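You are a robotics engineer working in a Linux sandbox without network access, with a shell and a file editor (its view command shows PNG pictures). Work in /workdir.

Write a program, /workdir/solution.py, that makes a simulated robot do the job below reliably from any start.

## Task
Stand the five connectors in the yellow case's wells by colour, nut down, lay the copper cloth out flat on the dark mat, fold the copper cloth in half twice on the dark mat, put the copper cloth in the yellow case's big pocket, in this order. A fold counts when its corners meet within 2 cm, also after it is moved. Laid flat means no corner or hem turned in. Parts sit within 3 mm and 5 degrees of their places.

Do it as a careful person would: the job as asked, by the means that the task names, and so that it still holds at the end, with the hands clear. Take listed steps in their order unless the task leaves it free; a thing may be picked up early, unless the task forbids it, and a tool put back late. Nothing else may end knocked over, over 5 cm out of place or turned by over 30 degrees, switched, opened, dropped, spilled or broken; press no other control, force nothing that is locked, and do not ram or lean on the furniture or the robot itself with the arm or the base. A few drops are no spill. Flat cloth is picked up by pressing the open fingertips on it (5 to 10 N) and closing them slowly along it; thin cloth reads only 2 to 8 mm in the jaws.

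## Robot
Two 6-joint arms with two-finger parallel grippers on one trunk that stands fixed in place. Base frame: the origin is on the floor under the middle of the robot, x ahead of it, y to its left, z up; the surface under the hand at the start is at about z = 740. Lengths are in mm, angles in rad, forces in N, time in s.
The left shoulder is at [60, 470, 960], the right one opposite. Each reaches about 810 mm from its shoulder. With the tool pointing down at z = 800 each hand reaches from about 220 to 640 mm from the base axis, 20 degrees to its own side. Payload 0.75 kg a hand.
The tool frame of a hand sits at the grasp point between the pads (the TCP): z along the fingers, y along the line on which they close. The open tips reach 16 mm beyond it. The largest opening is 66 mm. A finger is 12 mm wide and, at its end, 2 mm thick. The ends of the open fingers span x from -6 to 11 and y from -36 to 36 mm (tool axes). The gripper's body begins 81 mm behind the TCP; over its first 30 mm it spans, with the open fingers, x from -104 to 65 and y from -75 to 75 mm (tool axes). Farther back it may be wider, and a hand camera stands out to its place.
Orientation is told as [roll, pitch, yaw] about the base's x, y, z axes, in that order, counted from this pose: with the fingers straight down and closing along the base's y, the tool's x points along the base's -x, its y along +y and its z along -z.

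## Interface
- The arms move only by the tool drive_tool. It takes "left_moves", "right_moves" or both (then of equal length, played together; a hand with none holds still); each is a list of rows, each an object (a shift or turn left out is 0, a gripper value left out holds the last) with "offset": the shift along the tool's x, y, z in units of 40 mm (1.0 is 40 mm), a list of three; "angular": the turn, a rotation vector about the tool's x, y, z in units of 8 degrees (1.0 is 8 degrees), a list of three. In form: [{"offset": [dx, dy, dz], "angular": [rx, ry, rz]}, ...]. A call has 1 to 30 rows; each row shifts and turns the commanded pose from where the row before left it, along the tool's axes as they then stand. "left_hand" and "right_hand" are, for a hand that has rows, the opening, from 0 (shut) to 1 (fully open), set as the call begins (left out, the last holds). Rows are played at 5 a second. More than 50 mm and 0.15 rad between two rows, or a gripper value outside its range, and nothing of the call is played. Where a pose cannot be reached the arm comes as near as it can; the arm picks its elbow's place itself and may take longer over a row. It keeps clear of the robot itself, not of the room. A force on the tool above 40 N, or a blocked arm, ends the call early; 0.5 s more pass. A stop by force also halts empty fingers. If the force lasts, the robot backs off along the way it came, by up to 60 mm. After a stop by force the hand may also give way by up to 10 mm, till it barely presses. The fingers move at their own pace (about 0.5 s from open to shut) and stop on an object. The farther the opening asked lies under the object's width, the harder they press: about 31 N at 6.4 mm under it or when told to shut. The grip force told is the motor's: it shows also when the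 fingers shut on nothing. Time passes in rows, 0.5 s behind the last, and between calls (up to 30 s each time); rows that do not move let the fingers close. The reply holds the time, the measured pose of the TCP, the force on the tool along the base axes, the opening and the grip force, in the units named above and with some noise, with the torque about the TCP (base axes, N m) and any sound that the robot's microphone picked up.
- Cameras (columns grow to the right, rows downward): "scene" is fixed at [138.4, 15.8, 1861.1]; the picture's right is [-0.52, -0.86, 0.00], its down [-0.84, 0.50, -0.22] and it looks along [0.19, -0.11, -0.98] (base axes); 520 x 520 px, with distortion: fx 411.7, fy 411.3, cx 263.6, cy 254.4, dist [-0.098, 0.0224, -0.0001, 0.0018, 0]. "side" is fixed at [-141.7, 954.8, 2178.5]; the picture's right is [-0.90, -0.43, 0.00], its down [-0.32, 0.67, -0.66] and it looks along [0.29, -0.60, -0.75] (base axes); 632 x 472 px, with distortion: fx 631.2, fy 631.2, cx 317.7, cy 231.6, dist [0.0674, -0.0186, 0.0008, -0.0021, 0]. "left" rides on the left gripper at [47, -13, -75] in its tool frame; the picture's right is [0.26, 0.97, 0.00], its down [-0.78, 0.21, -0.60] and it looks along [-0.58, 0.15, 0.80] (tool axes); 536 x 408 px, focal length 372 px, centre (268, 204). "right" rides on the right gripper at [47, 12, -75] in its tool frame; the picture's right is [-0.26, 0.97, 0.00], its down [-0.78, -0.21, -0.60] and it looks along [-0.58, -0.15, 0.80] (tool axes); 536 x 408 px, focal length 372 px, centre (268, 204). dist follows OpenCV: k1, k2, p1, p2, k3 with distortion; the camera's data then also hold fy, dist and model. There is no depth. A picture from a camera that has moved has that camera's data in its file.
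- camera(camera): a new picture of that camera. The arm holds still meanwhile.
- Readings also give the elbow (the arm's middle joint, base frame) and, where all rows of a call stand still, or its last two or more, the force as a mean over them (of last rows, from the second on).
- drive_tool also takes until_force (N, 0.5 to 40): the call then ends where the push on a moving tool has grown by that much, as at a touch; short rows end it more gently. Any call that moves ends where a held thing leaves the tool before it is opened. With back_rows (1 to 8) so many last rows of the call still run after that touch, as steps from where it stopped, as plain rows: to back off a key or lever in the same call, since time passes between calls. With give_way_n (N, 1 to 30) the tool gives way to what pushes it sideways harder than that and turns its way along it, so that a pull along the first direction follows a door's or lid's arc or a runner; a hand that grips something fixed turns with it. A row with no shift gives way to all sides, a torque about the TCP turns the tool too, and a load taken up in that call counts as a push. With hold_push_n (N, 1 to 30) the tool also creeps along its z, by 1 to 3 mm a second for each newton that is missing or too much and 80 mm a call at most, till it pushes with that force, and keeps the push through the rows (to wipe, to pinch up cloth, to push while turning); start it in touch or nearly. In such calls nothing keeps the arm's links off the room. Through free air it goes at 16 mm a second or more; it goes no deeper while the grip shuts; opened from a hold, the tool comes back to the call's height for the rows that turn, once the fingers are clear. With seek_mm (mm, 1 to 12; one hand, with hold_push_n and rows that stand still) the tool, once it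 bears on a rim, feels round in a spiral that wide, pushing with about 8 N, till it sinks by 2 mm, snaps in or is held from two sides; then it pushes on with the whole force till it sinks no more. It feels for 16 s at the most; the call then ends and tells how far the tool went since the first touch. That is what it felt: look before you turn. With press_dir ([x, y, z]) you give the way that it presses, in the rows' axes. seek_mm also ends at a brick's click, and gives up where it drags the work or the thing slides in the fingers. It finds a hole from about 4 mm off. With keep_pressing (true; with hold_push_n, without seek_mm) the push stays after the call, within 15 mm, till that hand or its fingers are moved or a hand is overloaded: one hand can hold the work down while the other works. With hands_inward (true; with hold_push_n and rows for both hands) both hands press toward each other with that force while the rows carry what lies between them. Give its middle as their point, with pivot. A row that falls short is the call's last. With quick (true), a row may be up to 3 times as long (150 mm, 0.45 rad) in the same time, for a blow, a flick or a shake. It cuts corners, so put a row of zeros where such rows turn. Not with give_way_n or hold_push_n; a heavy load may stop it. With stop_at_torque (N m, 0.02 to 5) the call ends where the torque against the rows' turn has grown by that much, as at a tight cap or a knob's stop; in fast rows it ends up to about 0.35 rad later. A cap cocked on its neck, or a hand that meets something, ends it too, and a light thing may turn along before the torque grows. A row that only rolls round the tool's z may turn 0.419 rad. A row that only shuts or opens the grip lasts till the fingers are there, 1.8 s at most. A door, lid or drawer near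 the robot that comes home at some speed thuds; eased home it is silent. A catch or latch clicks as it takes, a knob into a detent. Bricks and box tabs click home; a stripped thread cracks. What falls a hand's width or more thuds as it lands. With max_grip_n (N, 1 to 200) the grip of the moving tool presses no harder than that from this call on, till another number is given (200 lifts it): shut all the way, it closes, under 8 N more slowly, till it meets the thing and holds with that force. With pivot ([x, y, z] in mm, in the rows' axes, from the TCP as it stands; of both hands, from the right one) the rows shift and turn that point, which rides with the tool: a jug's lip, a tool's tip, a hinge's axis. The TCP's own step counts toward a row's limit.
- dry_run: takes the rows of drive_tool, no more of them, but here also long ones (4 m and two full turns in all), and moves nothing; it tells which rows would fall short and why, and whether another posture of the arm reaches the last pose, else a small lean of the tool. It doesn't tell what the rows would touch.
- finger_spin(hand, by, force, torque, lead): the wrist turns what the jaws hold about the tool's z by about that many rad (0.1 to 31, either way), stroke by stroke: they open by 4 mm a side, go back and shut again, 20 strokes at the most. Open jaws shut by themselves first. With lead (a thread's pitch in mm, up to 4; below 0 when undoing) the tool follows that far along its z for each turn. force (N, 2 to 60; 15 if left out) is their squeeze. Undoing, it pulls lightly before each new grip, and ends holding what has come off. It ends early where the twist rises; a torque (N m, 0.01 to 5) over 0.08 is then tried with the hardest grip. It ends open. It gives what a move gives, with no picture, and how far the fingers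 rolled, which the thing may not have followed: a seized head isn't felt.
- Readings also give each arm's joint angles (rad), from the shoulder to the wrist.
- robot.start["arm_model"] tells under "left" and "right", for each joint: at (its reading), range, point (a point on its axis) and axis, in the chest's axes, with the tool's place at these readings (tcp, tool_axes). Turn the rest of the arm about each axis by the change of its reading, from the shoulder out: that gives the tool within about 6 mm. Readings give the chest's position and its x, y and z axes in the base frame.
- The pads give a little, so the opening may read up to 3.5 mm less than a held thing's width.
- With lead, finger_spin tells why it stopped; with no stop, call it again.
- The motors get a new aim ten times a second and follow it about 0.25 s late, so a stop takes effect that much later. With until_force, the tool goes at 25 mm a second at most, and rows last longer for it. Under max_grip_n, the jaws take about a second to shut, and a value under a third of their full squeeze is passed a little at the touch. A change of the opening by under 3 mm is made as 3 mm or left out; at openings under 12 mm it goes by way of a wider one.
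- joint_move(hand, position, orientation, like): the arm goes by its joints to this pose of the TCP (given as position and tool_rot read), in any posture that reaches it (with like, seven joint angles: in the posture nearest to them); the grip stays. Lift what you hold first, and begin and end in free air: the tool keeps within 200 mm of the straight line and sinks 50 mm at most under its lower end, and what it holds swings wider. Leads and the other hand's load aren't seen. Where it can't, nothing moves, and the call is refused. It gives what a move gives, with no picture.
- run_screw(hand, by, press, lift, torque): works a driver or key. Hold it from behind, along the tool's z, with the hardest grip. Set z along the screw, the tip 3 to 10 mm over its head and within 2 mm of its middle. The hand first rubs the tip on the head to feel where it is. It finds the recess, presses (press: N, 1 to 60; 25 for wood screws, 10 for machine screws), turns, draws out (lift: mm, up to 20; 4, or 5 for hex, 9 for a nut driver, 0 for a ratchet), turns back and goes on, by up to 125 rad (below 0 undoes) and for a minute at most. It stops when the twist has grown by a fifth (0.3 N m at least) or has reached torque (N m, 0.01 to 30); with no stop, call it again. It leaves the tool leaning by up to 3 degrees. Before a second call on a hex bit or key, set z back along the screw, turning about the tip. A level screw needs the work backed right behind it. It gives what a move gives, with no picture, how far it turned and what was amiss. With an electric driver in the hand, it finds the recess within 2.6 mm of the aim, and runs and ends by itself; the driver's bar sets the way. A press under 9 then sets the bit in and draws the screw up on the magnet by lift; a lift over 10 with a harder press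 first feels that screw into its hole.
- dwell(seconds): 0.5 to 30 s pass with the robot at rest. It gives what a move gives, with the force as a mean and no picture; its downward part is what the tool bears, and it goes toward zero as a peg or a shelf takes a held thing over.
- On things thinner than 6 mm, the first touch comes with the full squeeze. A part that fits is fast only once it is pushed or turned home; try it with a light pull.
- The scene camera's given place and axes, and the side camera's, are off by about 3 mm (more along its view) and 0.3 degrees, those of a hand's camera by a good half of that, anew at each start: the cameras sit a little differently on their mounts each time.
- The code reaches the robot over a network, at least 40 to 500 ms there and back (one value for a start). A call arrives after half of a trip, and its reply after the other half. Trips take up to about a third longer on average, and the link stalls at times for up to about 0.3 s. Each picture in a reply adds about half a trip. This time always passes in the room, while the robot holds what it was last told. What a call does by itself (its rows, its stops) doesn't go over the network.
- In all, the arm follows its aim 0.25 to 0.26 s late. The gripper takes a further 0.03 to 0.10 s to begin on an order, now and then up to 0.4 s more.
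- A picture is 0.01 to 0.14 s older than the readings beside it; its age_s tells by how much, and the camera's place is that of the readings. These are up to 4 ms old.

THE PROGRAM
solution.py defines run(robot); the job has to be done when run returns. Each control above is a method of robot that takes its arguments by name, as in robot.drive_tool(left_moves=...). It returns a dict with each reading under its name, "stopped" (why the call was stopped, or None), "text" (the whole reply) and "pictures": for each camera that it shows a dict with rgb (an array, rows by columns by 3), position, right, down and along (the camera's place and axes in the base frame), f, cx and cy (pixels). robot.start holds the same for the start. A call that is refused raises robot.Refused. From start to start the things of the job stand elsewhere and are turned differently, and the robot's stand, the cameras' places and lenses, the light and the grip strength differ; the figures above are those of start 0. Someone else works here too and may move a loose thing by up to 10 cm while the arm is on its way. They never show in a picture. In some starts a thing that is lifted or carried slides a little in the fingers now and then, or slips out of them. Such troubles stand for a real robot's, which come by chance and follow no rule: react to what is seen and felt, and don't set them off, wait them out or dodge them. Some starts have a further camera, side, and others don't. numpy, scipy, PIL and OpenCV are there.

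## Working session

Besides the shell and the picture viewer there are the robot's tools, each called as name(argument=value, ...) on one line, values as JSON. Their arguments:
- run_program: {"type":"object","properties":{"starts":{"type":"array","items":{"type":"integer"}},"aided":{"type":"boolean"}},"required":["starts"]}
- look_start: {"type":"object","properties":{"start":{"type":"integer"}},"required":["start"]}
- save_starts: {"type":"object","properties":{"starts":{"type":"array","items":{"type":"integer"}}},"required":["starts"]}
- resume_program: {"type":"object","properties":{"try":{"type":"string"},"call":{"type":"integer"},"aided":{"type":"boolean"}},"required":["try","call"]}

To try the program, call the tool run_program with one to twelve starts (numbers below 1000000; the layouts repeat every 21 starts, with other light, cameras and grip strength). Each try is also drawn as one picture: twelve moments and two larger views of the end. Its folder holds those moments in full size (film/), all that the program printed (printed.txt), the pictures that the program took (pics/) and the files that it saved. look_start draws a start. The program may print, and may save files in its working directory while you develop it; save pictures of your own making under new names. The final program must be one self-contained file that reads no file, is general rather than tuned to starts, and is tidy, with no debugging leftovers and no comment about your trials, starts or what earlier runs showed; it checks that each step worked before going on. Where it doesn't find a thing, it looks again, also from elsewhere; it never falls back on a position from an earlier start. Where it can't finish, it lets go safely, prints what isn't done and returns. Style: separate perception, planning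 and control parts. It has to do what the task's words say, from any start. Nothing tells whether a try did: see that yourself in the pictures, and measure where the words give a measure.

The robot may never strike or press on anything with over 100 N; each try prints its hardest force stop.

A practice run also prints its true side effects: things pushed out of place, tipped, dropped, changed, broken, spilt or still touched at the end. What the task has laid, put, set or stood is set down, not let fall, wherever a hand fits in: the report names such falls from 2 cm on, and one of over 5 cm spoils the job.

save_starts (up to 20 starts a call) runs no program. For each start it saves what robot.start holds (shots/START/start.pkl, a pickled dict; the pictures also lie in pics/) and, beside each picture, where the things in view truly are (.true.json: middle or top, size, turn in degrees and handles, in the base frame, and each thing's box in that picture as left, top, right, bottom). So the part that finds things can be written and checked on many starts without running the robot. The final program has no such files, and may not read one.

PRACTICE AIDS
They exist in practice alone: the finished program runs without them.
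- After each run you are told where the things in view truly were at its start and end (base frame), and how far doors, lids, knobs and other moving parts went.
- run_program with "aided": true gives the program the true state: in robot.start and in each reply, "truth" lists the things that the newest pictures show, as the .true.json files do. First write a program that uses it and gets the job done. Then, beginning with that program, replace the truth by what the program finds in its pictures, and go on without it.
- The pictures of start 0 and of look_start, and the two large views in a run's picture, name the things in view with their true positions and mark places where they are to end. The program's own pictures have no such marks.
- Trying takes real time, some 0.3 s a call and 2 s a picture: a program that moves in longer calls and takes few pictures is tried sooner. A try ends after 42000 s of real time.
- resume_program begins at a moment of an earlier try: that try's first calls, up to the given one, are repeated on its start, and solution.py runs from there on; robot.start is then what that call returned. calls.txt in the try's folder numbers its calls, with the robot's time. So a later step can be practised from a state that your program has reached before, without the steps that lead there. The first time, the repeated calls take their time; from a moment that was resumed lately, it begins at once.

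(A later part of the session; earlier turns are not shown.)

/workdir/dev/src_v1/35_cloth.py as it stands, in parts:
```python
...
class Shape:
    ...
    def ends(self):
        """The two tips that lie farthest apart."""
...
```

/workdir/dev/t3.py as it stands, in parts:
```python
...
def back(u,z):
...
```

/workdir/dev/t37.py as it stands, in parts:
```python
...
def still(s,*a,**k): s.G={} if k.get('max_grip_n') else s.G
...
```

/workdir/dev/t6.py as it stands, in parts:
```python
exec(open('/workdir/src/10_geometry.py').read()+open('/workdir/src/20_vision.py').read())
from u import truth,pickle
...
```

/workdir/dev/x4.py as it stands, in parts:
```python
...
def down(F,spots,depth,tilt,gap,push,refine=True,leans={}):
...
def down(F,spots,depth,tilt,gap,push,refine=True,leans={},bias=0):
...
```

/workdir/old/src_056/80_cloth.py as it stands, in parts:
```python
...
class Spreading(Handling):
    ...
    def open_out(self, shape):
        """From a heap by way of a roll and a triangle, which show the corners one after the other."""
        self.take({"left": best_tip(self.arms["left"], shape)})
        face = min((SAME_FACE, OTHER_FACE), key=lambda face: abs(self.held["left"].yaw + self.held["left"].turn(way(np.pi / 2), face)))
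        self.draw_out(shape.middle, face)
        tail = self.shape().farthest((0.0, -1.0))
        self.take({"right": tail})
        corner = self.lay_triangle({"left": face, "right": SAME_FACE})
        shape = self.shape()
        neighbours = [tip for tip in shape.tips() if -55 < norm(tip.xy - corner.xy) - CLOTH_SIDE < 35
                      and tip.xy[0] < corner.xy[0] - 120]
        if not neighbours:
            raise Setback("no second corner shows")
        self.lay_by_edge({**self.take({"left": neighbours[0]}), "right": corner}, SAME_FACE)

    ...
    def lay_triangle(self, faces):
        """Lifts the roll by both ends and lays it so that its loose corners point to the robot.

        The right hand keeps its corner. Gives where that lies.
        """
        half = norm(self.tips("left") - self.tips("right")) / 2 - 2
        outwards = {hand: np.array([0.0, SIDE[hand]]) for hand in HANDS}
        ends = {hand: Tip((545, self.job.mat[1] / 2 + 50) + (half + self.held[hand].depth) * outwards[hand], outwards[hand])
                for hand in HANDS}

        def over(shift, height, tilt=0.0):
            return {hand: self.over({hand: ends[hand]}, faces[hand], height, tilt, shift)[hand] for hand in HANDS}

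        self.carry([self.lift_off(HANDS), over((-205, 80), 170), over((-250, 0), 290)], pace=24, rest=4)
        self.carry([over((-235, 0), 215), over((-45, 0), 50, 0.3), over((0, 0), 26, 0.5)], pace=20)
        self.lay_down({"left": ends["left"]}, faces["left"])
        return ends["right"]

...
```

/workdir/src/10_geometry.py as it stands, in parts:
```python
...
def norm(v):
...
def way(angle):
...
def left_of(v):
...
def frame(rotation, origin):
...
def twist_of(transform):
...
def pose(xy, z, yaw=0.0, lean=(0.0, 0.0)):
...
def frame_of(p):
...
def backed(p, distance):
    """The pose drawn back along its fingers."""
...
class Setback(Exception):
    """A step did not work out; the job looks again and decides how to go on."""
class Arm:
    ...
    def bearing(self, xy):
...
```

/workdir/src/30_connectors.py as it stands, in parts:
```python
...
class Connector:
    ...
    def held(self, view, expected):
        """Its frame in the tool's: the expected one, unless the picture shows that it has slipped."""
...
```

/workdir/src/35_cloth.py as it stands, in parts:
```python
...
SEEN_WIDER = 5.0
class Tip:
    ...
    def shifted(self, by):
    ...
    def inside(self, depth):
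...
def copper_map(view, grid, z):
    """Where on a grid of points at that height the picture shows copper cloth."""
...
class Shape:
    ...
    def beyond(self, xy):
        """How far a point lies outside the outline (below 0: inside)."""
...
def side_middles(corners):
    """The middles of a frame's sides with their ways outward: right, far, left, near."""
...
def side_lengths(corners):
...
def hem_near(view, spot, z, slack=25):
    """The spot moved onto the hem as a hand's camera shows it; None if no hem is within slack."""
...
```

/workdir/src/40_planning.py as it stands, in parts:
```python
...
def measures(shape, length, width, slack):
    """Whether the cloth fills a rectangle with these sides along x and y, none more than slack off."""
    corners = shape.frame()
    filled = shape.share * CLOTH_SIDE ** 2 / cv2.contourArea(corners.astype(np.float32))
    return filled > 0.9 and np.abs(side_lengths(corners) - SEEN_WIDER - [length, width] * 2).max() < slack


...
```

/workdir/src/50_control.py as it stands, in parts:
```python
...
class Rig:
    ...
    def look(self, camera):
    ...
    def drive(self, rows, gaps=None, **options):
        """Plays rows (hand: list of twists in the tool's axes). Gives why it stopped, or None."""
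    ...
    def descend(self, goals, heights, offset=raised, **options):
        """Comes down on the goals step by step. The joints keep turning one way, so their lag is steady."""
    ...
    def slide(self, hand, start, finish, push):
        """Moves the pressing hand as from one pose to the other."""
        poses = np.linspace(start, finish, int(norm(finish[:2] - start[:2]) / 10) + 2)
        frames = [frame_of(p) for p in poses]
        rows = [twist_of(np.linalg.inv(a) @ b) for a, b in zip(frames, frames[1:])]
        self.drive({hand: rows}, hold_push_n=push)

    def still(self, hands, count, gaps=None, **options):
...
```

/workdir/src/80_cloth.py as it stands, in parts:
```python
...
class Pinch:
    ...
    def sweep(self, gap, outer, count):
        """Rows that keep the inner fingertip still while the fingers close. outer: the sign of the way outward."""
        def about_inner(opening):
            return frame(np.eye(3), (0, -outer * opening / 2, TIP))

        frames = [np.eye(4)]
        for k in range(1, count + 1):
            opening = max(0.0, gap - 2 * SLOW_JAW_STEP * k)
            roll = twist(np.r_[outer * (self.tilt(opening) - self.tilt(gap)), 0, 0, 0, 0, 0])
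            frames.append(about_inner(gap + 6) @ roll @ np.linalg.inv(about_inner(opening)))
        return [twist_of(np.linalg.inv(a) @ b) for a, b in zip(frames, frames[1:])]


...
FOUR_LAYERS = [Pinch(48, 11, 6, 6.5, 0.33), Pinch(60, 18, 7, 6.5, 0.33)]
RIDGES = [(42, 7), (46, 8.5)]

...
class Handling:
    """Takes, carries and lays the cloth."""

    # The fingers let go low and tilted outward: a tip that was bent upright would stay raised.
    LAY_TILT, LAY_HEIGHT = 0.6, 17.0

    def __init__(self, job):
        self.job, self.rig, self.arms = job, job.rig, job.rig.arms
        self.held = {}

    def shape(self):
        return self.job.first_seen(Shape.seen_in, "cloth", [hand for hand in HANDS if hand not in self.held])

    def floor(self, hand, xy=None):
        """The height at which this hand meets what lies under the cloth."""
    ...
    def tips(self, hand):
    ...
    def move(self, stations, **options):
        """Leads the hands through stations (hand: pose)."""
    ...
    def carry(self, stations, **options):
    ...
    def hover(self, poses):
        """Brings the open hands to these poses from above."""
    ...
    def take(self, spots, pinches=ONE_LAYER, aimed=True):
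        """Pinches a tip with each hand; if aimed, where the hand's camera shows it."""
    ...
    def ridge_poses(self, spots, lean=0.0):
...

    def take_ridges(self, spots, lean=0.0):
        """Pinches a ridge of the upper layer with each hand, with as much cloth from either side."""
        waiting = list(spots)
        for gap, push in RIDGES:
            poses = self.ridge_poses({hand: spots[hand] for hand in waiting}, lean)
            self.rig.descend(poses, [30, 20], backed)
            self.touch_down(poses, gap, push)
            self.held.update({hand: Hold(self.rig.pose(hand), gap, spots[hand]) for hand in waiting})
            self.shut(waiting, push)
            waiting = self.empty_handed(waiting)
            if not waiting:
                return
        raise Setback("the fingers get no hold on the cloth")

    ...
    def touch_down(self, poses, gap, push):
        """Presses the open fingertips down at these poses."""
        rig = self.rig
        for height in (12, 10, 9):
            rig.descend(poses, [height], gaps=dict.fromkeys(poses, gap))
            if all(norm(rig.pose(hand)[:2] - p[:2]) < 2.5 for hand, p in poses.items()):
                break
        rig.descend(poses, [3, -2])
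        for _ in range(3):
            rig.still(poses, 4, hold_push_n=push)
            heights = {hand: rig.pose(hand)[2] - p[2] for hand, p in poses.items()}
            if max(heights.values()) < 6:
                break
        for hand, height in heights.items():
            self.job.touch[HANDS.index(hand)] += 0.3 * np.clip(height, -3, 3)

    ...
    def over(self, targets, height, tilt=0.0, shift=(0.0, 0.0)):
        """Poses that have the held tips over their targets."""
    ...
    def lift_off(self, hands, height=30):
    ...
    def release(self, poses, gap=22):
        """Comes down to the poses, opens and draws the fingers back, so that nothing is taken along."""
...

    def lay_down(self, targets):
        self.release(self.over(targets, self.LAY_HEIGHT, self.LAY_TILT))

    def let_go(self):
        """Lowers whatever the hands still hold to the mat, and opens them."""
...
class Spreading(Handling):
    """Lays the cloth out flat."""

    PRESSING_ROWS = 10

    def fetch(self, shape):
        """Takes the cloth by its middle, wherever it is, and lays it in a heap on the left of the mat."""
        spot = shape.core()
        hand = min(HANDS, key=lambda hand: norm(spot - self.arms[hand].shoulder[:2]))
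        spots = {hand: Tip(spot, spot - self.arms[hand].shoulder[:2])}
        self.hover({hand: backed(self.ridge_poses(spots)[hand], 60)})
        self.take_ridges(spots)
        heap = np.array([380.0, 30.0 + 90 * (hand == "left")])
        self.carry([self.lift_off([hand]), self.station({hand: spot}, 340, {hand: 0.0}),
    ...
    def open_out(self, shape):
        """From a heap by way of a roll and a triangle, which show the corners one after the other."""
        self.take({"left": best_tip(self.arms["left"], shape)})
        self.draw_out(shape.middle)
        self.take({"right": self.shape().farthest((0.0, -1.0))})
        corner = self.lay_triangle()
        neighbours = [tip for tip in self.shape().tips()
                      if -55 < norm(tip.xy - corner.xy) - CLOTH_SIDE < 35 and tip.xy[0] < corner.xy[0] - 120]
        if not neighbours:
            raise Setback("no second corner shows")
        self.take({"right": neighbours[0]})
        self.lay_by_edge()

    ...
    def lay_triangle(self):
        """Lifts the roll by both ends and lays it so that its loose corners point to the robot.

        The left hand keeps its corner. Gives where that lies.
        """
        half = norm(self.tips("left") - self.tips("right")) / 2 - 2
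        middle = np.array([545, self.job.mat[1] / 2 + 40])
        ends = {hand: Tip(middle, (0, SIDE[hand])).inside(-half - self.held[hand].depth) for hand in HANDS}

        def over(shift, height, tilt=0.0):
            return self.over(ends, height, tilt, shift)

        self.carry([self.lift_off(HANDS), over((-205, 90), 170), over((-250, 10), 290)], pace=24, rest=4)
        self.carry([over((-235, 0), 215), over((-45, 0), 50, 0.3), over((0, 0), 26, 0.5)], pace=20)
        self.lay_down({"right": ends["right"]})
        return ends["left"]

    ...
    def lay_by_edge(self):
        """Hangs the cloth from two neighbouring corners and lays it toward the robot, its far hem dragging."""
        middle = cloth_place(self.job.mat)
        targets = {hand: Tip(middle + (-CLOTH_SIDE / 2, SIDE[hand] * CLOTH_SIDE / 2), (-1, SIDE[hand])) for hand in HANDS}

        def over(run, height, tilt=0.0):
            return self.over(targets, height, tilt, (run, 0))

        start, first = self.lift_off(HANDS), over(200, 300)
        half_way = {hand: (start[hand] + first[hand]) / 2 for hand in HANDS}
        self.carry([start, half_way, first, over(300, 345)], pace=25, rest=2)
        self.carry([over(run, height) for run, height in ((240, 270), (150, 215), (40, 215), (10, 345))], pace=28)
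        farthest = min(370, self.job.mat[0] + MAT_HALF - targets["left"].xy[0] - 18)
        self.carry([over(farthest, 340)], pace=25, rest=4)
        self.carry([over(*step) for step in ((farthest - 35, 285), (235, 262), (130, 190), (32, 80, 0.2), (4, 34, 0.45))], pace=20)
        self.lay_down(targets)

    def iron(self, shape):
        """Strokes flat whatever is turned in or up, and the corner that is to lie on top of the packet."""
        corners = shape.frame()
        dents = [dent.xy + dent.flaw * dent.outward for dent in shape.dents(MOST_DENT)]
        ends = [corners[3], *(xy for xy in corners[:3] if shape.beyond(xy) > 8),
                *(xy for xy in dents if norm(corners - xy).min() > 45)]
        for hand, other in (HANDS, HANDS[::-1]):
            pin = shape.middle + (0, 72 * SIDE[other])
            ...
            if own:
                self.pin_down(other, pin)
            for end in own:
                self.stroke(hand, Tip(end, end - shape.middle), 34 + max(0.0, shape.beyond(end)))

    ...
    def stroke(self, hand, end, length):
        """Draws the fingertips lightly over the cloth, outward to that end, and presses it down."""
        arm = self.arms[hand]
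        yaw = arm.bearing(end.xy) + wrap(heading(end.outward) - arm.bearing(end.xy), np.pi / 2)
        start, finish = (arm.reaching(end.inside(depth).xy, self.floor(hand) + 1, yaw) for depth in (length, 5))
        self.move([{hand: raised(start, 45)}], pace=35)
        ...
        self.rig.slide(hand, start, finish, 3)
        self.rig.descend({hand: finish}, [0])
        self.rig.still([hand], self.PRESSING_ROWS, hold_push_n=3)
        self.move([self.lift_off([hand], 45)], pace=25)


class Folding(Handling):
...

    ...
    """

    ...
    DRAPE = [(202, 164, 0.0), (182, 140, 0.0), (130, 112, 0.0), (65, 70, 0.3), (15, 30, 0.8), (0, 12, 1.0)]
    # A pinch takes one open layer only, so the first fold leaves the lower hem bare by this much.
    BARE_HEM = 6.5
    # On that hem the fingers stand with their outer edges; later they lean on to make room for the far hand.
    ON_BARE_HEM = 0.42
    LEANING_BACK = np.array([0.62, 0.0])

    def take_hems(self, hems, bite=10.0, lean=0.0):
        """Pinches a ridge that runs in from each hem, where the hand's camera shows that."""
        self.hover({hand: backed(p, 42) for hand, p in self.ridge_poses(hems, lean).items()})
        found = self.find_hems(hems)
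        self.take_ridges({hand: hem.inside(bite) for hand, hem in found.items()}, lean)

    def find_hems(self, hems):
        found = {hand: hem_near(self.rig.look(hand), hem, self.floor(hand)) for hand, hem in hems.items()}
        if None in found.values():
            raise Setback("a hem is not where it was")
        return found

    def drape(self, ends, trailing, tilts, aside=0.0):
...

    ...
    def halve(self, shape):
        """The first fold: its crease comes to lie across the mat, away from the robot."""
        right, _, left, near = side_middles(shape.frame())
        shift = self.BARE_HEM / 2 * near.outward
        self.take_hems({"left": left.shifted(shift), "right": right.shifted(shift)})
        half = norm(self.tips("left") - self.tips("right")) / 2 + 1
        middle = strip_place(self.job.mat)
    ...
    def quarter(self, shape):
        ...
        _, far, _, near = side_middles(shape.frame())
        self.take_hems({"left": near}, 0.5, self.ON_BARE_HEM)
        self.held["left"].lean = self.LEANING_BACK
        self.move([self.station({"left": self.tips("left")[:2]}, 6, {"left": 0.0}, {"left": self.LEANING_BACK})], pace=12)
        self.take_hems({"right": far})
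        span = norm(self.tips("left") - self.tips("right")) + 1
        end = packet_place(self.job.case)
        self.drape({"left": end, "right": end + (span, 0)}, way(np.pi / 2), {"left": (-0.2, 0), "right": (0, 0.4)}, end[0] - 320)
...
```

```bash
cd /workdir; sed -n '/^class Folding/,$p' old/src_055/80_cloth.py | head -90; grep -h slid runs/057_start*/log.txt | head -30
```

```text
class Folding(Handling):
    """Folds the flat cloth twice and puts it into the pocket.

    For a fold the hands lift the cloth by the line of the crease, so that its halves hang
    side by side, and lay them down together.
    """

    # The way down: how far the hands are short of their landing, their height, the share of their tilt.
    DRAPE = [(215, 172, 0.0), (185, 140, 0.0), (130, 112, 0.0), (65, 70, 0.3), (15, 30, 0.8), (0, 12, 1.0)]
    # The near hand leans back to make room for the far one.
    APART = {"left": 0.69, "right": 0.12}
    PEEL, BITE = 12.0, 7.0

    def find_hems(self, hems, leans):
        self.hover({hand: backed(p, 42) for hand, p in self.ridge_poses(hems, leans).items()})
        found = {hand: hem_near(self.rig.look(hand), hem, self.floor(hand)) for hand, hem in hems.items()}
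        if None in found.values():
            raise Setback("a hem is not where it was")
        return found

    def drape(self, ends, trailing, tilts, aside=0.0):
        """Lifts the cloth and lays it so that it trails behind the hands, which come in from aside."""
        turns = dict.fromkeys(ends, 0.0)

        def station(places, height, share):
            leans = {hand: self.held[hand].lean + share * np.array(tilts[hand]) for hand in ends}
            return self.station(places, height, turns, leans)

        def over(run, height, share):
            shift = run * trailing + aside * np.clip((run - 140) / 75, 0, 1) * left_of(trailing)
            return station({hand: xy + shift for hand, xy in ends.items()}, height, share)

        hanging, *sinking, landed = (over(*step) for step in self.DRAPE)
        lifted = station({hand: self.tips(hand)[:2] for hand in ends}, 178, 0.0)
        self.carry([self.lift_off(ends, 25), lifted, hanging], pace=16, rest=3)
        self.carry(sinking, pace=16)
        self.release(landed)

    def halve(self, shape):
        """The first fold: its crease comes to lie across the mat, toward the robot."""
        right, _, left, _ = side_middles(shape.frame())
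        hems = self.find_hems({"left": left, "right": right}, {})
        self.take_ridges({hand: hem.inside(10) for hand, hem in hems.items()}, {})
        half = norm(self.tips("left") - self.tips("right")) / 2 + 1
        middle = strip_place(self.job.mat)
        self.drape({hand: middle + (0, SIDE[hand] * half) for hand in HANDS}, way(0.0), dict.fromkeys(HANDS, (0.4, 0)))

    def bare_lower_hem(self, hem):
        """Slides the upper layer back till the lower one's hem lies bare. Gives that hem."""
        hem = self.find_hems({"right": hem}, self.APART)["right"]
        for _ in range(3):
            poses = self.ridge_poses({"right": hem.inside(20)}, self.APART)
            self.rig.descend(poses, [30, 20], backed)
            self.touch_down(poses, RIDGE_GAP, 5)
            self.rig.slide("right", -self.PEEL * hem.outward, 5)
            self.move([self.lift_off(["right"], 45)], pace=45)
            before, hem = hem, self.find_hems({"right": hem}, self.APART)["right"]
            if (before.xy - hem.xy) @ hem.outward < self.PEEL - self.BITE + 1:
                break
        return hem

    def quarter(self, shape):
        """The second fold: its crease comes to lie toward the case."""
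        _, far, _, near = side_middles(shape.frame())
        hems = self.find_hems({"left": near, "right": self.bare_lower_hem(far)}, self.APART)
        self.take_ridges({hand: hem.inside(self.BITE) for hand, hem in hems.items()}, self.APART)
        span = norm(self.tips("left") - self.tips("right")) + 1
        end = packet_place(self.job.case)
        self.drape({"left": end, "right": end + (span, 0)}, way(np.pi / 2),
                   {"left": (-0.2, 0), "right": (0, 0.4)}, end[0] - 328)

    def stow(self, shape):
        """Takes the packet by the middle of its last fold, where no layer can be missed, and tows it into the pocket."""
        self.job.find_landmarks()
        self.take({"right": side_middles(shape.frame())[0]}, FOUR_LAYERS, aimed=False)
        start, entry = self.tips("right")[:2], pocket_entry(self.job.case)
        inward = entry.outward

        def station(xy, height, tilt=0.0):
            return self.station({"right": xy}, height, {"right": self.held["right"].turn(inward, SAME_FACE)},
                                {"right": -tilt * inward})

        def beyond_wall(run, height, tilt=0.0):
            return station(entry.xy + run * inward + 10 * np.clip(1 - run / 150, 0, 1) * left_of(inward), height, tilt)

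        way_left = (entry.xy - start) @ inward
        run_up = [station(start + 0.4 * (entry.xy - start), 45)] * int(way_left > 60)
        over_wall = [beyond_wall(run, height) for run, height in ((-20, 72), (40, 70), (100, 55)) if run > 15 - way_left]
        self.carry([self.lift_off(["right"], 25), *run_up, *over_wall, beyond_wall(172, 28)], pace=12)
        self.release(beyond_wall(182, 16, 0.3), 30)
   [215] slid l [283,153] miss [0,-1,-2] [5,-5,-2]
   [224] slid l [602,149] miss [1,-1,1] [-11,-20,1]
   [238] slid r [277,-167] miss [-1,0,-1] [7,4,0]
   [187] slid l [284,87] miss [1,0,-1] [8,-3,-1]
   [196] slid l [583,107] miss [4,-1,2] [-2,-7,3]
   [210] slid r [617,-212] miss [2,-1,-1] [-9,18,0]
   [206] slid l [284,156] miss [0,1,-2] [8,-3,-2]
   [220] slid r [285,-160] miss [2,2,-1] [7,7,0]
   [175] slid l [279,159] miss [-1,3,-1] [7,-5,0]
   [189] slid r [271,-161] miss [1,3,0] [6,8,0]
   [198] slid r [574,-186] miss [2,3,-2] [-13,23,-2]
   [121] slid l [300,139] miss [-2,1,1] [5,-5,1]
   [130] slid l [604,138] miss [2,-3,3] [-11,-20,4]
   [144] slid r [283,-163] miss [1,0,-1] [9,8,-1]
   [153] slid r [605,-187] miss [-1,1,0] [-8,13,0]
   [119] slid l [306,138] miss [1,-2,0] [7,-7,1]
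   [133] slid r [277,-165] miss [2,2,-1] [5,5,-1]
   [142] slid r [590,-207] miss [1,1,-2] [-7,13,-2]
   [217] slid l [286,151] miss [1,-1,-2] [8,-4,-2]
   [226] slid l [601,151] miss [1,-1,-1] [-17,-26,0]
   [240] slid r [287,-165] miss [-1,-2,-2] [9,3,-1]
   [249] slid r [607,-170] miss [2,1,1] [-5,12,2]
   [118] slid l [299,151] miss [1,-4,1] [9,-10,1]
   [127] slid l [605,157] miss [1,-1,2] [-10,-17,2]
   [148] slid l [280,108] miss [2,-3,1] [8,-8,2]
   [162] slid r [280,-205] miss [0,1,-1] [4,2,-1]
   [171] slid r [597,-203] miss [0,-1,-2] [-11,21,-1]
   [174] slid l [286,160] miss [-1,1,0] [4,-3,0]
   [183] slid l [604,151] miss [1,0,0] [-6,-14,1]
   [197] slid r [284,-160] miss [-1,-2,-1] [6,1,-1]
```

```bash
cd /workdir; cat src/10_geometry.py; grep -A12 'HALVE' runs/057_start49/log.txt runs/057_start54/log.txt | grep -v 'text:' | cut -c1-220 | head -50
```

```text
"""Packs a range test kit: five connectors into their wells, then the copper cloth,
spread out and folded twice on the mat, into the big pocket.

Parts: geometry, perception, planning, control, and the job that ties them together.
Lengths are in mm, angles in rad. A pose is [x, y, z, yaw, lean_x, lean_y]: the place of
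the TCP, the heading of the hand, and the way and angle by which the fingers lean.
"""
import itertools

import cv2
import numpy as np
from scipy import ndimage
from scipy.optimize import least_squares
from scipy.spatial.transform import Rotation

# ======================================================================================
# Geometry
# ======================================================================================

HANDS = ("left", "right")
UP = np.array([0.0, 0.0, 1.0])
FINGERS_DOWN = np.diag([-1.0, 1.0, -1.0])
TIP = 16.0
FINGER_HALF = 6.0
FULL_GAP = 66.0
DEG = np.pi / 180

TABLE_Z = 740.0
MAT_Z = 742.0
MAT_HALF = 205.0
CASE_HALF = np.array([145.0, 113.0])
CASE_RIM_Z = 774.0
POCKET_MIDDLE = np.array([30.5, 0.0])
POCKET_HALF = np.array([111.5, 110.0])
POCKET_Z = 744.0
RING_Z = 772.7
RING_OUTER = 17.5
RING_INNER = 12.3
WELL_FLOOR_Z = 750.0
CLOTH_SIDE = 320.0
WELLS = {"green": (-113.1, -87.05), "white": (-113.1, -43.95), "blue": (-113.1, 3.1),
         "orange": (-113.1, 44.15), "red": (-113.1, 85.15)}
SQUARE = np.array([[-1.0, -1.0], [1.0, -1.0], [1.0, 1.0], [-1.0, 1.0]])


def norm(v):
    return np.linalg.norm(v, axis=-1)


def unit(v):
    v = np.asarray(v, float)
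    return v / np.maximum(norm(v), 1e-9)[..., None]


def wrap(angle, period=2 * np.pi):
    return (angle + period / 2) % period - period / 2


def heading(v):
    return np.arctan2(v[1], v[0])


def way(angle):
    return np.array([np.cos(angle), np.sin(angle)])


def left_of(v):
    return np.stack([-v[..., 1], v[..., 0]], -1)


def turned(v, angle):
    return np.cos(angle) * v + np.sin(angle) * left_of(v)


def at_height(xy, z):
    xy = np.asarray(xy, float)[..., :2]
    return np.concatenate([xy, np.broadcast_to(z, xy.shape[:-1])[..., None]], -1)


def placed(place, points):
    """Points of a thing that stands at place = [x, y, yaw], in the base frame."""
    c, s = way(place[2])
    out = np.array(points, float)
    out[..., :2] = out[..., :2] @ np.array([[c, s], [-s, c]]) + place[:2]
    return out


def unplaced(place, points):
    c, s = way(place[2])
    return (np.asarray(points, float)[..., :2] - place[:2]) @ np.array([[c, -s], [s, c]])


def turn(rotvec):
    return cv2.Rodrigues(np.asarray(rotvec, float))[0]


def rotvec_of(matrix):
    return Rotation.from_matrix(matrix).as_rotvec()


def frame(rotation, origin):
    out = np.eye(4)
    out[:3, :3], out[:3, 3] = rotation, origin
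    return out


def twist(x):
    return frame(turn(x[:3]), x[3:6])


def twist_of(transform):
    return np.r_[rotvec_of(transform[:3, :3]), transform[:3, 3]]


def moved(transform, points):
    return np.asarray(points, float) @ transform[:3, :3].T + transform[:3, 3]


def pose(xy, z, yaw=0.0, lean=(0.0, 0.0)):
    return np.array([xy[0], xy[1], z, yaw, lean[0], lean[1]], float)


def raised(p, dz):
    return p + np.array([0, 0, dz, 0, 0, 0])


def frame_of(p):
    return frame(turn([p[5], -p[4], 0.0]) @ turn(p[3] * UP) @ FINGERS_DOWN, p[:3])


def pose_of(transform, near_yaw):
    fingers = transform[:3, 2]
    lean = unit(fingers[:2]) * np.arccos(np.clip(-fingers[2], -1, 1))
    upright = turn([-lean[1], lean[0], 0.0]) @ transform[:3, :3]
    yaw = near_yaw + wrap(heading(-upright[:2, 0]) - near_yaw)
    return pose(transform[:2, 3], transform[2, 3], yaw, lean)


def backed(p, distance):
    """The pose drawn back along its fingers."""
    return np.r_[p[:3] - distance * frame_of(p)[:3, 2], p[3:]]


def withdrawn(p, distance):
    """The pose drawn back along its pads, as steeply as they allow."""
    closing = frame_of(p)[:3, 1]
    return np.r_[p[:3] + distance * unit(UP - closing[2] * closing), p[3:]]


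def by_tips(p):
    """The pose that puts the fingertips, not the TCP, at the place of p."""
    return backed(p, TIP)


def support_z(xy, mat, case):
    """The height of what a small thing would rest on there."""
    on_case = unplaced(case, xy)
    if (np.abs(on_case - POCKET_MIDDLE) < POCKET_HALF).all():
        return POCKET_Z
    if (np.abs(on_case) < CASE_HALF).all():
        return RING_Z
    return MAT_Z if (np.abs(unplaced(mat, xy)) < MAT_HALF).all() else TABLE_Z


def most_lean_ahead(tips, yaw):
    """How far the fingers may lean along x there before the gripper nears the robot's plate."""
    return (tips[0] - 244 - 13 * abs(np.sin(yaw)) + 0.6 * max(0.0, tips[2] - 765)) / 103


class Setback(Exception):
    """A step did not work out; the job looks again and decides how to go on."""


class Arm:
    """Kinematics of one arm, and the errors by which it differs from its readings.

    errors: six joint offsets, a shift of the shoulder, a twist of the camera on its mount.
    """

    JOINTS = [0, 1, 3, 4, 5, 6]
    ERROR_SPREAD = np.array([0.03, 0.02, 0.02, 0.06, 0.04, 0.06, 8, 8, 6,
                             0.004, 0.004, 0.004, 2, 2, 2])

    def __init__(self, model, chest):
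        def pick(key):
            return np.array(model[key], float)[self.JOINTS]

        self.zero, self.limits = pick("at"), pick("range")
        self.axes, self.points = unit(pick("axis")), pick("point") + chest
        axes = Rotation.from_matrix(np.array(model["tool_axes"]).T).as_matrix()
        self.tool = frame(axes, np.array(model["tcp"]) + chest)
        self.shoulder = self.points[1]
        self.hand_length = norm(self.points[4] - self.tool[:3, 3])
        self.span = norm(self.points[2] - self.points[1]) + norm(self.points[4] - self.points[2])
        self.roll_sign = np.sign(self.axes[5] @ self.tool[:3, 2])
        self.errors = np.zeros(15)

    def chain(self, q):
        """Tool frame at the joint angles q, and the joints' axes and points there."""
        rotation, shift = np.eye(3), np.zeros(3)
        axes, points = np.empty((6, 3)), np.empty((6, 3))
        for j in range(6):
            axes[j], points[j] = rotation @ self.axes[j], rotation @ self.points[j] + shift
            rotation = rotation @ turn(self.axes[j] * (q[j] - self.zero[j]))
            shift = points[j] - rotation @ self.points[j]
        return frame(rotation, shift) @ self.tool, axes, points

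    def correction(self, q, errors=None):
        """Takes a frame on the hand from where it is read to where it truly is."""
        errors = self.errors if errors is None else errors
        out = self.chain(q + errors[:6])[0] @ np.linalg.inv(self.chain(q)[0])
        out[:3, 3] += errors[6:9]
        return out

    def true_camera(self, q, read_frame, errors=None):
        errors = self.errors if errors is None else errors
        return self.correction(q, errors) @ read_frame @ twist(errors[9:])

    def bearing(self, xy):
        return heading(np.asarray(xy)[:2] - self.shoulder[:2])

    def joints_for(self, p, margin=0.06):
        """Joint readings at which the tool truly has the pose p; None if out of reach."""
        goal = frame_of(p)
        goal[:3, 3] -= self.errors[6:9]
        wrist = goal[:3, 3] - self.hand_length * goal[:3, 2]
        if norm(wrist - self.shoulder) > self.span - 40 * margin - 1:
            return None
        bearing = self.bearing(wrist)
        q = np.array([bearing * self.axes[0, 2], 0.1, 1.7, 0.0, 1.2,
                      wrap(bearing - p[3]) * self.roll_sign])
        for _ in range(40):
            now, axes, points = self.chain(q)
            miss = np.r_[(goal[:3, 3] - now[:3, 3]) / 300, rotvec_of(goal[:3, :3] @ now[:3, :3].T)]
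            if norm(miss) < 2e-4:
                q = q - self.errors[:6]
                inside = (q > self.limits[:, 0] + margin) & (q < self.limits[:, 1] - margin)
                return q if inside.all() and q[4] > 0.12 else None
            jacobian = np.vstack([np.cross(axes, now[:3, 3] - points).T / 300, axes.T])
            step = np.linalg.solve(jacobian.T @ jacobian + 1e-5 * np.eye(6), jacobian.T @ miss)
            q = q + step * min(1.0, 0.5 / np.abs(step).max())
        return None

    def slack(self, p):
        """How much farther the arm could stretch in that pose."""
        return self.span - norm(moved(frame_of(p), -self.hand_length * UP) - self.errors[6:9] - self.shoulder)

    def takes(self, p):
        """Whether the arm has the pose with room to spare, off the robot's own plate and with the wrist bent."""
        tips = moved(frame_of(p), TIP * UP)
        if self.slack(p) < 14 or p[4] > most_lean_ahead(tips, p[3]) + 1e-6:
            return False
        q = self.joints_for(p)
        return q is not None and q[4] > 0.22 and abs(q[3]) < 1.5

    def reaching(self, xy, z, yaw, lean=(0.0, 0.0)):
        """A pose with the fingertips there, as near to that yaw and lean as the arm allows."""
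        bearing = self.bearing(xy)
        for turn_share, lean_share in itertools.product((1.0, 0.8, 0.5, 0.0), np.linspace(1, 0, 13)):
            facing = bearing + turn_share * (yaw - bearing)
            for more in np.arange(0, 1.35, 0.03):
                leaning = lean_share * np.asarray(lean) + more * way(bearing)
                leaning[0] = min(leaning[0], most_lean_ahead(at_height(xy, z), facing))
                p = by_tips(pose(xy, z, facing, leaning))
                if self.takes(p):
                    return p
                if self.slack(p) > 60:
                    break
        raise Setback("a place is out of reach")
runs/057_start49/log.txt:[215] HALVE t=413 
runs/057_start49/log.txt-   [218] hems l[0,0] r[0,1] [[629,-199,744],[593,108,743],[273,94,747],[311,-214,748]]
runs/057_start49/log.txt-   [224] touch 42 l miss[2,-3,0] at[436,91] yaw -84 lean 0 r miss[1,1,0] at[466,-204] yaw 96 lean 0
runs/057_start49/log.txt-   [228] gaps [2.3, 2.3] at ['[433,89,1][0,0]', '[468,-203,0][0,0]'] [[610,-208,744],[578,113,743],[286,101,744],[326,-221,747]]
runs/057_start49/log.txt-   [231] low ['[448,96,25]', '[449,-198,26]'] [[313,-218,743],[310,107,743],[306,124,746],[307,-199,751]]
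runs/057_start49/log.txt-[238] SHAPE 0.535/0.51 true [[326,-213,743],[328,110,743],[325,127,745],[326,-195,750]]
runs/057_start49/log.txt-      frame [[318,-219],[475,-216],[488,112],[316,125]] [156,329,172,345] ['Tip([326,-214],-144,f9)', 'Tip([324,121],150,f9)']
runs/057_start49/log.txt-      MEET 19 
runs/057_start49/log.txt-   [241] closeup
runs/057_start49/log.txt-[242] FETCH t=467 
runs/057_start49/log.txt-   [251] touch 42 r miss[0,1,1] at[397,-88] yaw 49 lean 0
runs/057_start49/log.txt-   [253] gaps [0.0] at ['[400,-86,0][1,0]'] 
runs/057_start49/log.txt-   [262] touch 46 r miss[-1,-1,0] at[396,-90] yaw 49 lean 0
--
runs/057_start54/log.txt:[254] HALVE t=478 
runs/057_start54/log.txt-   [257] hems l[0,1] r[0,3] [[285,140,743],[606,149,743],[606,-175,743],[290,-157,748]]
runs/057_start54/log.txt-   [263] touch 42 l miss[2,-2,-1] at[448,140] yaw -91 lean 0 r miss[1,1,0] at[445,-156] yaw 89 lean 0
runs/057_start54/log.txt-   [267] gaps [2.3, 2.6] at ['[448,136,1][1,-1]', '[446,-151,-2][1,1]'] [[299,151,743],[591,151,743],[591,-175,743],[305,-165,749]]
runs/057_start54/log.txt-   [270] low ['[451,122,26]', '[450,-160,23]'] [[308,143,746],[311,144,745],[309,-183,747],[313,-175,752]]
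runs/057_start54/log.txt-[277] SHAPE 0.510/0.5 true [[324,142,746],[328,143,745],[326,-183,748],[331,-176,751]]
runs/057_start54/log.txt-      frame [[315,-186],[486,-177],[482,135],[319,142]] [171,311,162,328] ['Tip([328,-179],-153,f15)', 'Tip([475,-7],7,f9)']
runs/057_start54/log.txt-      MEET 9 
runs/057_start54/log.txt-   [280] closeup
runs/057_start54/log.txt-[281] FETCH t=536 
runs/057_start54/log.txt-   [288] touch 42 r miss[-2,0,0] at[393,-35] yaw 52 lean 0
runs/057_start54/log.txt-   [290] gaps [0.0] at ['[395,-33,-1][0,0]'] 
runs/057_start54/log.txt-   [300] touch 46 r miss[-1,-1,0] at[394,-36] yaw 52 lean 0
```

```bash
cd /workdir; cp -r src old/src_057; python3 - <<'E'
import re
p='/workdir/src/80_cloth.py'; s=open(p).read()
def rep(a,b):
    global s
    assert s.count(a)==1,(s.count(a),a); s=s.replace(a,b)
rep('RIDGES = [(42, 7), (46, 8.5)]','''# Ridge pinches: opening, push.
RIDGES = [(42, 7), (46, 8.5)]
CREASE_RIDGES = [(44, 8.5), (46, 10)]''')
rep('''    def take_ridges(self, spots, lean=0.0):''','''    def take_ridges(self, spots, lean=0.0, ridges=RIDGES):''')
rep('for gap, push in RIDGES:','for gap, push in ridges:')
rep('''        """Presses the open fingertips down at these poses."""
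        rig = self.rig
''','''        """Presses the open fingertips down at these poses. Under the load they creep away from the shoulder."""
        rig = self.rig
        poses = {hand: p - np.r_[self.CREEP * way(self.arms[hand].bearing(p)), 0, 0, 0, 0] for hand, p in poses.items()}
''')
rep('''    LAY_TILT, LAY_HEIGHT = 0.6, 17.0
''','''    LAY_TILT, LAY_HEIGHT = 0.6, 17.0
    CREEP = 2.0
''')
rep('''    def lay_down(self, targets):
        self.release(self.over(targets, self.LAY_HEIGHT, self.LAY_TILT))

''','')
rep('''    PRESSING_ROWS = 10

''','''    EDGE_HEIGHT = 40.0

''')
rep('''        self.take({"right": neighbours[0]})''','''        self.take({"left": neighbours[0]})''')
rep('The left hand keeps its corner.','The right hand keeps its corner.')
rep('self.job.mat[1] / 2 + 40])','self.job.mat[1] / 2 + 50])')
rep('over((-205, 90), 170), over((-250, 10), 290)]','over((-205, 80), 170), over((-250, 0), 290)]')
rep('''        self.lay_down({"right": ends["right"]})
        return ends["left"]''','''        self.release(self.over({"left": ends["left"]}, self.LAY_HEIGHT, self.LAY_TILT))
        return ends["right"]''')
rep('''        self.carry([over(*step) for step in ((farthest - 35, 285), (235, 262), (130, 190), (32, 80, 0.2), (4, 34, 0.45))], pace=20)
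        self.lay_down(targets)''','''        height = self.EDGE_HEIGHT
        short = 0.5 * (height - 17)
        steps = (farthest - 35, 285), (235, 262), (130, 190), (32 + short, 63 + height, 0.2), (4 + short, 17 + height, 0.45)
        self.carry([over(*step) for step in steps], pace=20)
        self.release(over(short, height, self.LAY_TILT))''')
rep('34 + max(0.0, shape.beyond(end)))','42 + max(0.0, shape.beyond(end)))')
rep('''        """Draws the fingertips lightly over the cloth, outward to that end, and presses it down."""''','''        """Draws the fingertips lightly over the cloth, outward over that end."""''')
rep('for depth in (length, 5))','for depth in (length, -7))')
rep('''        self.rig.descend({hand: finish}, [0])
        self.rig.still([hand], self.PRESSING_ROWS, hold_push_n=3)
''','')
rep('''    # A pinch takes one open layer only, so the first fold leaves the lower hem bare by this much.
    BARE_HEM = 6.5
    # On that hem the fingers stand with their outer edges; later they lean on to make room for the far hand.
    ON_BARE_HEM = 0.42
    LEANING_BACK = np.array([0.62, 0.0])

    def take_hems(self, hems, bite=10.0, lean=0.0):
        """Pinches a ridge that runs in from each hem, where the hand's camera shows that."""
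        self.hover({hand: backed(p, 42) for hand, p in self.ridge_poses(hems, lean).items()})
        found = self.find_hems(hems)
        self.take_ridges({hand: hem.inside(bite) for hand, hem in found.items()}, lean)

    def find_hems(self, hems):
        found = {hand: hem_near(self.rig.look(hand), hem, self.floor(hand)) for hand, hem in hems.items()}
        if None in found.values():
            raise Setback("a hem is not where it was")
        return found
''','''    # On a bared hem the fingers stand with their outer edges; later they lean on to make room for the far hand.
    ON_EDGE = 0.42
    LEANING_BACK = np.array([0.62, 0.0])
    PEEL = 13.0

    def find_hems(self, hems, lean=0.0):
        """The hems as the hands' cameras show them from over their pinches."""
        self.hover({hand: backed(p, 42) for hand, p in self.ridge_poses(hems, lean).items()})
        found = {hand: hem_near(self.rig.look(hand), hem, self.floor(hand)) for hand, hem in hems.items()}
        if None in found.values():
            raise Setback("a hem is not where it was")
        return found

    def peel(self, hem):
        """Slides the upper layer back from the open hem, for a pinch takes one layer only."""
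        start, finish = (self.ridge_poses({"left": hem.inside(depth)}, self.ON_EDGE) for depth in (9, 9 + self.PEEL))
        self.rig.descend(start, [30, 20], backed)
        self.touch_down(start, 42, 5)
        self.rig.slide("left", start["left"], finish["left"], 5)
        self.move([self.lift_off(["left"], 30)], pace=30)

    def take_lower_layer(self, hem):
        """The left hand takes the lower layer at the open hem, on which the upper one then rides, and leans back."""
        def station(xy, height):
            return self.station({"left": xy}, height, {"left": 0.0}, {"left": self.held["left"].lean})

        self.peel(self.find_hems({"left": hem}, self.ON_EDGE)["left"])
        for _ in range(3):
            hem = self.find_hems({"left": hem}, self.ON_EDGE)["left"]
            self.take_ridges({"left": hem.inside(2)}, self.ON_EDGE)
            xy = self.tips("left")[:2]
            self.held["left"].lean = self.LEANING_BACK
            self.carry([station(xy, 30)], pace=12, rest=1)
            if not lies_at(self.rig.look("left"), hem, self.floor("left")):
                self.carry([station(xy, 12)], pace=12)
                return
            self.release(station(xy - self.PEEL * hem.outward, 8), 42)
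        raise Setback("the fingers get no hold on the lower layer")
''')
rep('''        right, _, left, near = side_middles(shape.frame())
        shift = self.BARE_HEM / 2 * near.outward
        self.take_hems({"left": left.shifted(shift), "right": right.shifted(shift)})
''','''        right, _, left, _ = side_middles(shape.frame())
        hems = self.find_hems({"left": left, "right": right})
        self.take_ridges({hand: hem.inside(10) for hand, hem in hems.items()})
''')
rep('''        self.take_hems({"left": near}, 0.5, self.ON_BARE_HEM)
        self.held["left"].lean = self.LEANING_BACK
        self.move([self.station({"left": self.tips("left")[:2]}, 6, {"left": 0.0}, {"left": self.LEANING_BACK})], pace=12)
        self.take_hems({"right": far})
        span = norm(self.tips("left") - self.tips("right")) + 1
''','''        self.take_lower_layer(near)
        self.take_ridges({"right": self.find_hems({"right": far})["right"].inside(13)}, ridges=CREASE_RIDGES)
        span = norm(self.tips("left") - self.tips("right")) + 1
''')
open(p,'w').write(s)

p='/workdir/src/50_control.py'; s=open(p).read()
rep('''        """Moves the pressing hand as from one pose to the other."""
        poses = np.linspace(start, finish, int(norm(finish[:2] - start[:2]) / 10) + 2)
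        frames = [frame_of(p) for p in poses]
        rows = [twist_of(np.linalg.inv(a) @ b) for a, b in zip(frames, frames[1:])]
        self.drive({hand: rows}, hold_push_n=push)
''','''        """Moves the pressing hand from one pose to the other, and makes up for what friction holds back."""
        for _ in range(3):
            frames = [frame_of(p) for p in np.linspace(start, finish, int(norm(finish[:2] - start[:2]) / 10) + 2)]
            self.drive({hand: steps_through(frames)}, hold_push_n=push)
            start = np.r_[self.pose(hand)[:2], finish[2:]]
            if norm(finish[:2] - start[:2]) < 3:
                break
''')
open(p,'w').write(s)
p='/workdir/src/10_geometry.py'; s=open(p).read()
rep('''def moved(transform, points):''','''def steps_through(frames):
    """The twists that lead from each frame to the next."""
    return [twist_of(np.linalg.inv(a) @ b) for a, b in zip(frames, frames[1:])]


def moved(transform, points):''')
open(p,'w').write(s)
p='/workdir/src/80_cloth.py'; s=open(p).read()
rep('return [twist_of(np.linalg.inv(a) @ b) for a, b in zip(frames, frames[1:])]','return steps_through(frames)')
open(p,'w').write(s)
p='/workdir/src/35_cloth.py'; s=open(p).read()
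s+='''

def lies_at(view, hem, z):
    """Whether cloth lies on the mat just inside that place of a hem."""
    runs, across = np.arange(4, 14, 0.5), np.arange(-12, 12.1, 1)
    grid = hem.xy - runs[None, :, None] * hem.outward + across[:, None, None] * left_of(hem.outward)
    return copper_map(view, grid, z).mean() > 0.5
'''
open(p,'w').write(s)
p='/workdir/src/40_planning.py'; s=open(p).read()
rep('''    """Whether the cloth fills a rectangle with these sides along x and y, none more than slack off."""''','''    """Whether the cloth fills a rectangle with these sides along x and y. Layers that miss each other lengthen them."""''')
rep('''    return filled > 0.9 and np.abs(side_lengths(corners) - SEEN_WIDER - [length, width] * 2).max() < slack''','''    excess = side_lengths(corners) - SEEN_WIDER - [length, width] * 2
    return filled > 0.9 and excess.min() > -22 and excess.max() < slack''')
open(p,'w').write(s)
E
cat dev/lib.py dev/t41.py dev/t37.py; grep -h -A3 'lifted' runs/057_start*/log.txt | grep lifted; grep -l lifted runs/057_start*/log.txt
```

```text
import glob,json,pickle,time,sys,os
exec(''.join(open(f).read() for f in sorted(glob.glob('/workdir/src/*.py'))))
from u import truth
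np.set_printoptions(suppress=True,precision=2,linewidth=200)
def views(run,only=None):
    run='/workdir/runs/'+run; V=pickle.load(open(run+'/log.pkl','rb'))['views']
    fs=[f for f in sorted(glob.glob(run+'/pics/*.png'),key=lambda f:int(os.path.basename(f).split('_')[0])) if not os.path.basename(f).startswith('000')][-len(V):]
    out=[]
    for f,d in zip(fs,V):
        assert d['camera'] in f,(f,d['camera'])
        if only and not only(d): continue
        p=json.load(open(f[:-4]+'.json')); p['rgb']=cv2.imread(f)[:,:,::-1]; v=View(p,d['tone']); v.frame=d['frame']; v.tool=d['tool']; v.joints=d['joints']; v.gap=d['gap']; v.info=d; v.file=f; v.call=d['call']; v.camera=d['camera']; out.append(v)
    return out
def state(run,call):
    return pickle.loads(pickle.load(open('/workdir/runs/'+run+'/log.pkl','rb'))['check'][call])
def sheet(ims,cols,name='a'):
    ims=[i if i.ndim==3 else np.dstack([i]*3) for i in ims]; ims=[np.clip(i,0,255).astype(np.uint8) for i in ims]
    H=max(i.shape[0] for i in ims)+2;W=max(i.shape[1] for i in ims)+2
    ims=[np.pad(i,((0,H-i.shape[0]),(0,W-i.shape[1]),(0,0))) for i in ims]
    while len(ims)%cols: ims.append(np.zeros((H,W,3),np.uint8))
    cv2.imwrite(f'/workdir/pics/{name}.png',np.vstack([np.hstack(ims[i:i+cols]) for i in range(0,len(ims),cols)])[:,:,::-1])
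def txt(im,s,xy=(3,13)):
    im=np.ascontiguousarray(np.clip(im,0,255).astype(np.uint8)); cv2.putText(im,str(s),xy,0,.45,(255,255,0),1); return im
def ortho(v,plan,z=742):
    return v.sample(v.rgb,v.project(at_height(plan.xy,z)))
def up(im): return np.ascontiguousarray(np.swapaxes(im,0,1)[::-1,::-1])
PAL=np.array([(70,80,100),(150,110,60),(230,200,0),(255,0,0),(255,130,0),(0,60,255),(0,200,0),(255,160,170),(255,255,255),(0,0,0),(90,0,90)],np.uint8)
def crop(im,px,r,s=1):
    o=cv2.getRectSubPix(np.clip(im,0,255).astype(np.uint8),(2*r,2*r),tuple(float(a) for a in px)); return cv2.resize(o,None,fx=s,fy=s,interpolation=cv2.INTER_NEAREST)
def overlay(v,o,r=75,s=3,centre=None):
    px=v.project(o.points); c=np.rint(px.mean(0) if centre is None else centre); im=crop(v.rgb*1.4,c-.5,r,s); ok=o.agreeing(v)
    for p,k in zip(px,ok): cv2.circle(im,tuple(np.rint((p-c+r+.5)*s-.5).astype(int)),1,(0,255,255) if k else (255,0,255),-1)
    return im
from lib import *
# t41.py run:call,call ... picture sheet over runs
ims=[]
for a in sys.argv[2:]:
    r,cs=a.split(':'); cs=[int(c) for c in cs.split(',')]
    r=r if '_' in r else sorted(glob.glob('/workdir/runs/*_start'+r))[-1].split('/')[-1]
    for v in views(r,lambda d:d['call'] in cs):
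        ims.append(txt(cv2.resize(np.clip(v.rgb*1.4,0,255).astype(np.uint8),None,fx=.8,fy=.8,interpolation=cv2.INTER_AREA)[:330],'%s %s%d'%(r.split('start')[1],v.camera[0],v.call)))
sheet(ims,int(sys.argv[1]))
exec(open('t22.py').read().split("for mat,a in")[0])
lib.hem_near=lambda v,s,z:s
def _slide(s,h,a,b,push): s.glide({h:[b]})
FakeRig.slide=_slide
def _drive(s,rows,**k):
    for h in rows:
        T=frame_of(s.P[h])
        for r in rows[h]: assert norm(r[:3])<.15,r; T=T@twist(r)
        s.glide({h:[pose_of(T,s.P[h][3])]})
FakeRig.drive=_drive
FakeRig.gap=lambda s,h:s.G.get(h,2.)
_td=Handling.touch_down
def td(self,poses,gap,push): _td(self,poses,gap,push); self.rig.G=dict.fromkeys(poses,gap)
Handling.touch_down=td
def still(s,*a,**k): s.G={} if k.get('max_grip_n') else s.G
FakeRig.still=still; FakeRig.G={}
for mat,a in (((430,-30),0),((480,-80),3),((480,20),-3),((430,20),0),((480,-30),0),((430,-80),0)):
    j=Job.__new__(Job); j.rig=FakeRig(); j.mat=np.r_[mat,0.]; j.case=j.rig.case=j.mat+(5,-345,0); j.touch=np.array([2.,2.]); c=cloth_place(j.mat)
    j.find_landmarks=lambda:None
    F=Folding(j); S=Spreading(j); sq=rect(c,322,322,a)
    for name,f in (('B',lambda:S.iron(sq)),('F1',lambda:F.halve(sq)),('F2',lambda:(F.quarter(rect(strip_place(j.mat)-(68,0),163,324,0)),j.park(*HANDS))),('W',lambda:F.stow(rect(packet_place(j.case)+(78,62),163,163,a))),
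        ('G',lambda:S.fetch(rect(j.case[:2]+(30,0),150,150,20))),('H',lambda:S.fetch(rect((500,-100),150,150,20)))):
        j.rig.P=dict(PARK); j.rig.log=[]; j.rig.q={}; F.held={}
        try: f()
        except Setback as e: print('SETBACK',e)
        L=j.rig.log
        if L: print(mat,a,name,'room',min(l[0] for l in L),'bad',sum(l[1] for l in L),'jump',max(l[2] for l in L),'posts',min(l[3] for l in L))
        if name+'%d%d'%mat in sys.argv[1:]:
            for l in L: print('    ',str(l).replace(' ',''))
    def opening():
        y=mat[1]/2+40; sh=iter([poly([(345,-15),(420,80),(345,400),(270,80)]),poly([(545,y-228),(545,y+228),(319,y)])])
        def shape(): j.park(*(h for h in HANDS if h not in S.held)); return next(sh)
        S.shape=shape; S.open_out(rect((450,280),160,160,10))
    for name,f in (('L',lambda:S.lay_again(sq)),('O',opening)):
        j.rig.P=dict(PARK); j.rig.log=[]; j.rig.q={}; F.held={}; S.held={}
        try: f()
        except Setback as e: print('SETBACK',e)
        L=j.rig.log
        if L: print(mat,a,name,'room',min(l[0] for l in L),'bad',sum(l[1] for l in L),'jump',max(l[2] for l in L),'posts',min(l[3] for l in L))
        if name+'%d%d'%mat in sys.argv[1:]:
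            for l in L: print('    ',str(l).replace(' ',''))
   [295] lifted [[319,115,758],[334,138,743],[333,-174,743],[341,-162,746]]
   [288] lifted [[311,114,752],[334,-166,757],[334,-181,743],[330,140,743]]
   [267] lifted [[339,-184,749],[328,139,743],[302,113,743],[350,-154,762]]
   [210] lifted [[329,-184,747],[333,134,743],[316,107,749],[332,-173,746]]
   [213] lifted [[330,-185,743],[337,134,748],[319,106,751],[328,-168,750]]
   [198] lifted [[329,-182,743],[335,138,743],[323,124,747],[322,-161,749]]
   [240] lifted [[331,-201,755],[318,78,758],[330,107,746],[333,-211,756]]
   [265] lifted [[339,-180,743],[333,140,743],[311,106,743],[343,-169,756]]
   [235] lifted [[333,-195,754],[321,84,756],[336,114,747],[337,-208,743]]
   [208] lifted [[337,-212,749],[332,109,743],[313,90,745],[331,-188,753]]
runs/057_start48/log.txt
runs/057_start50/log.txt
runs/057_start51/log.txt
runs/057_start52/log.txt
runs/057_start53/log.txt
runs/057_start55/log.txt
runs/057_start56/log.txt
runs/057_start57/log.txt
runs/057_start58/log.txt
runs/057_start59/log.txt
```

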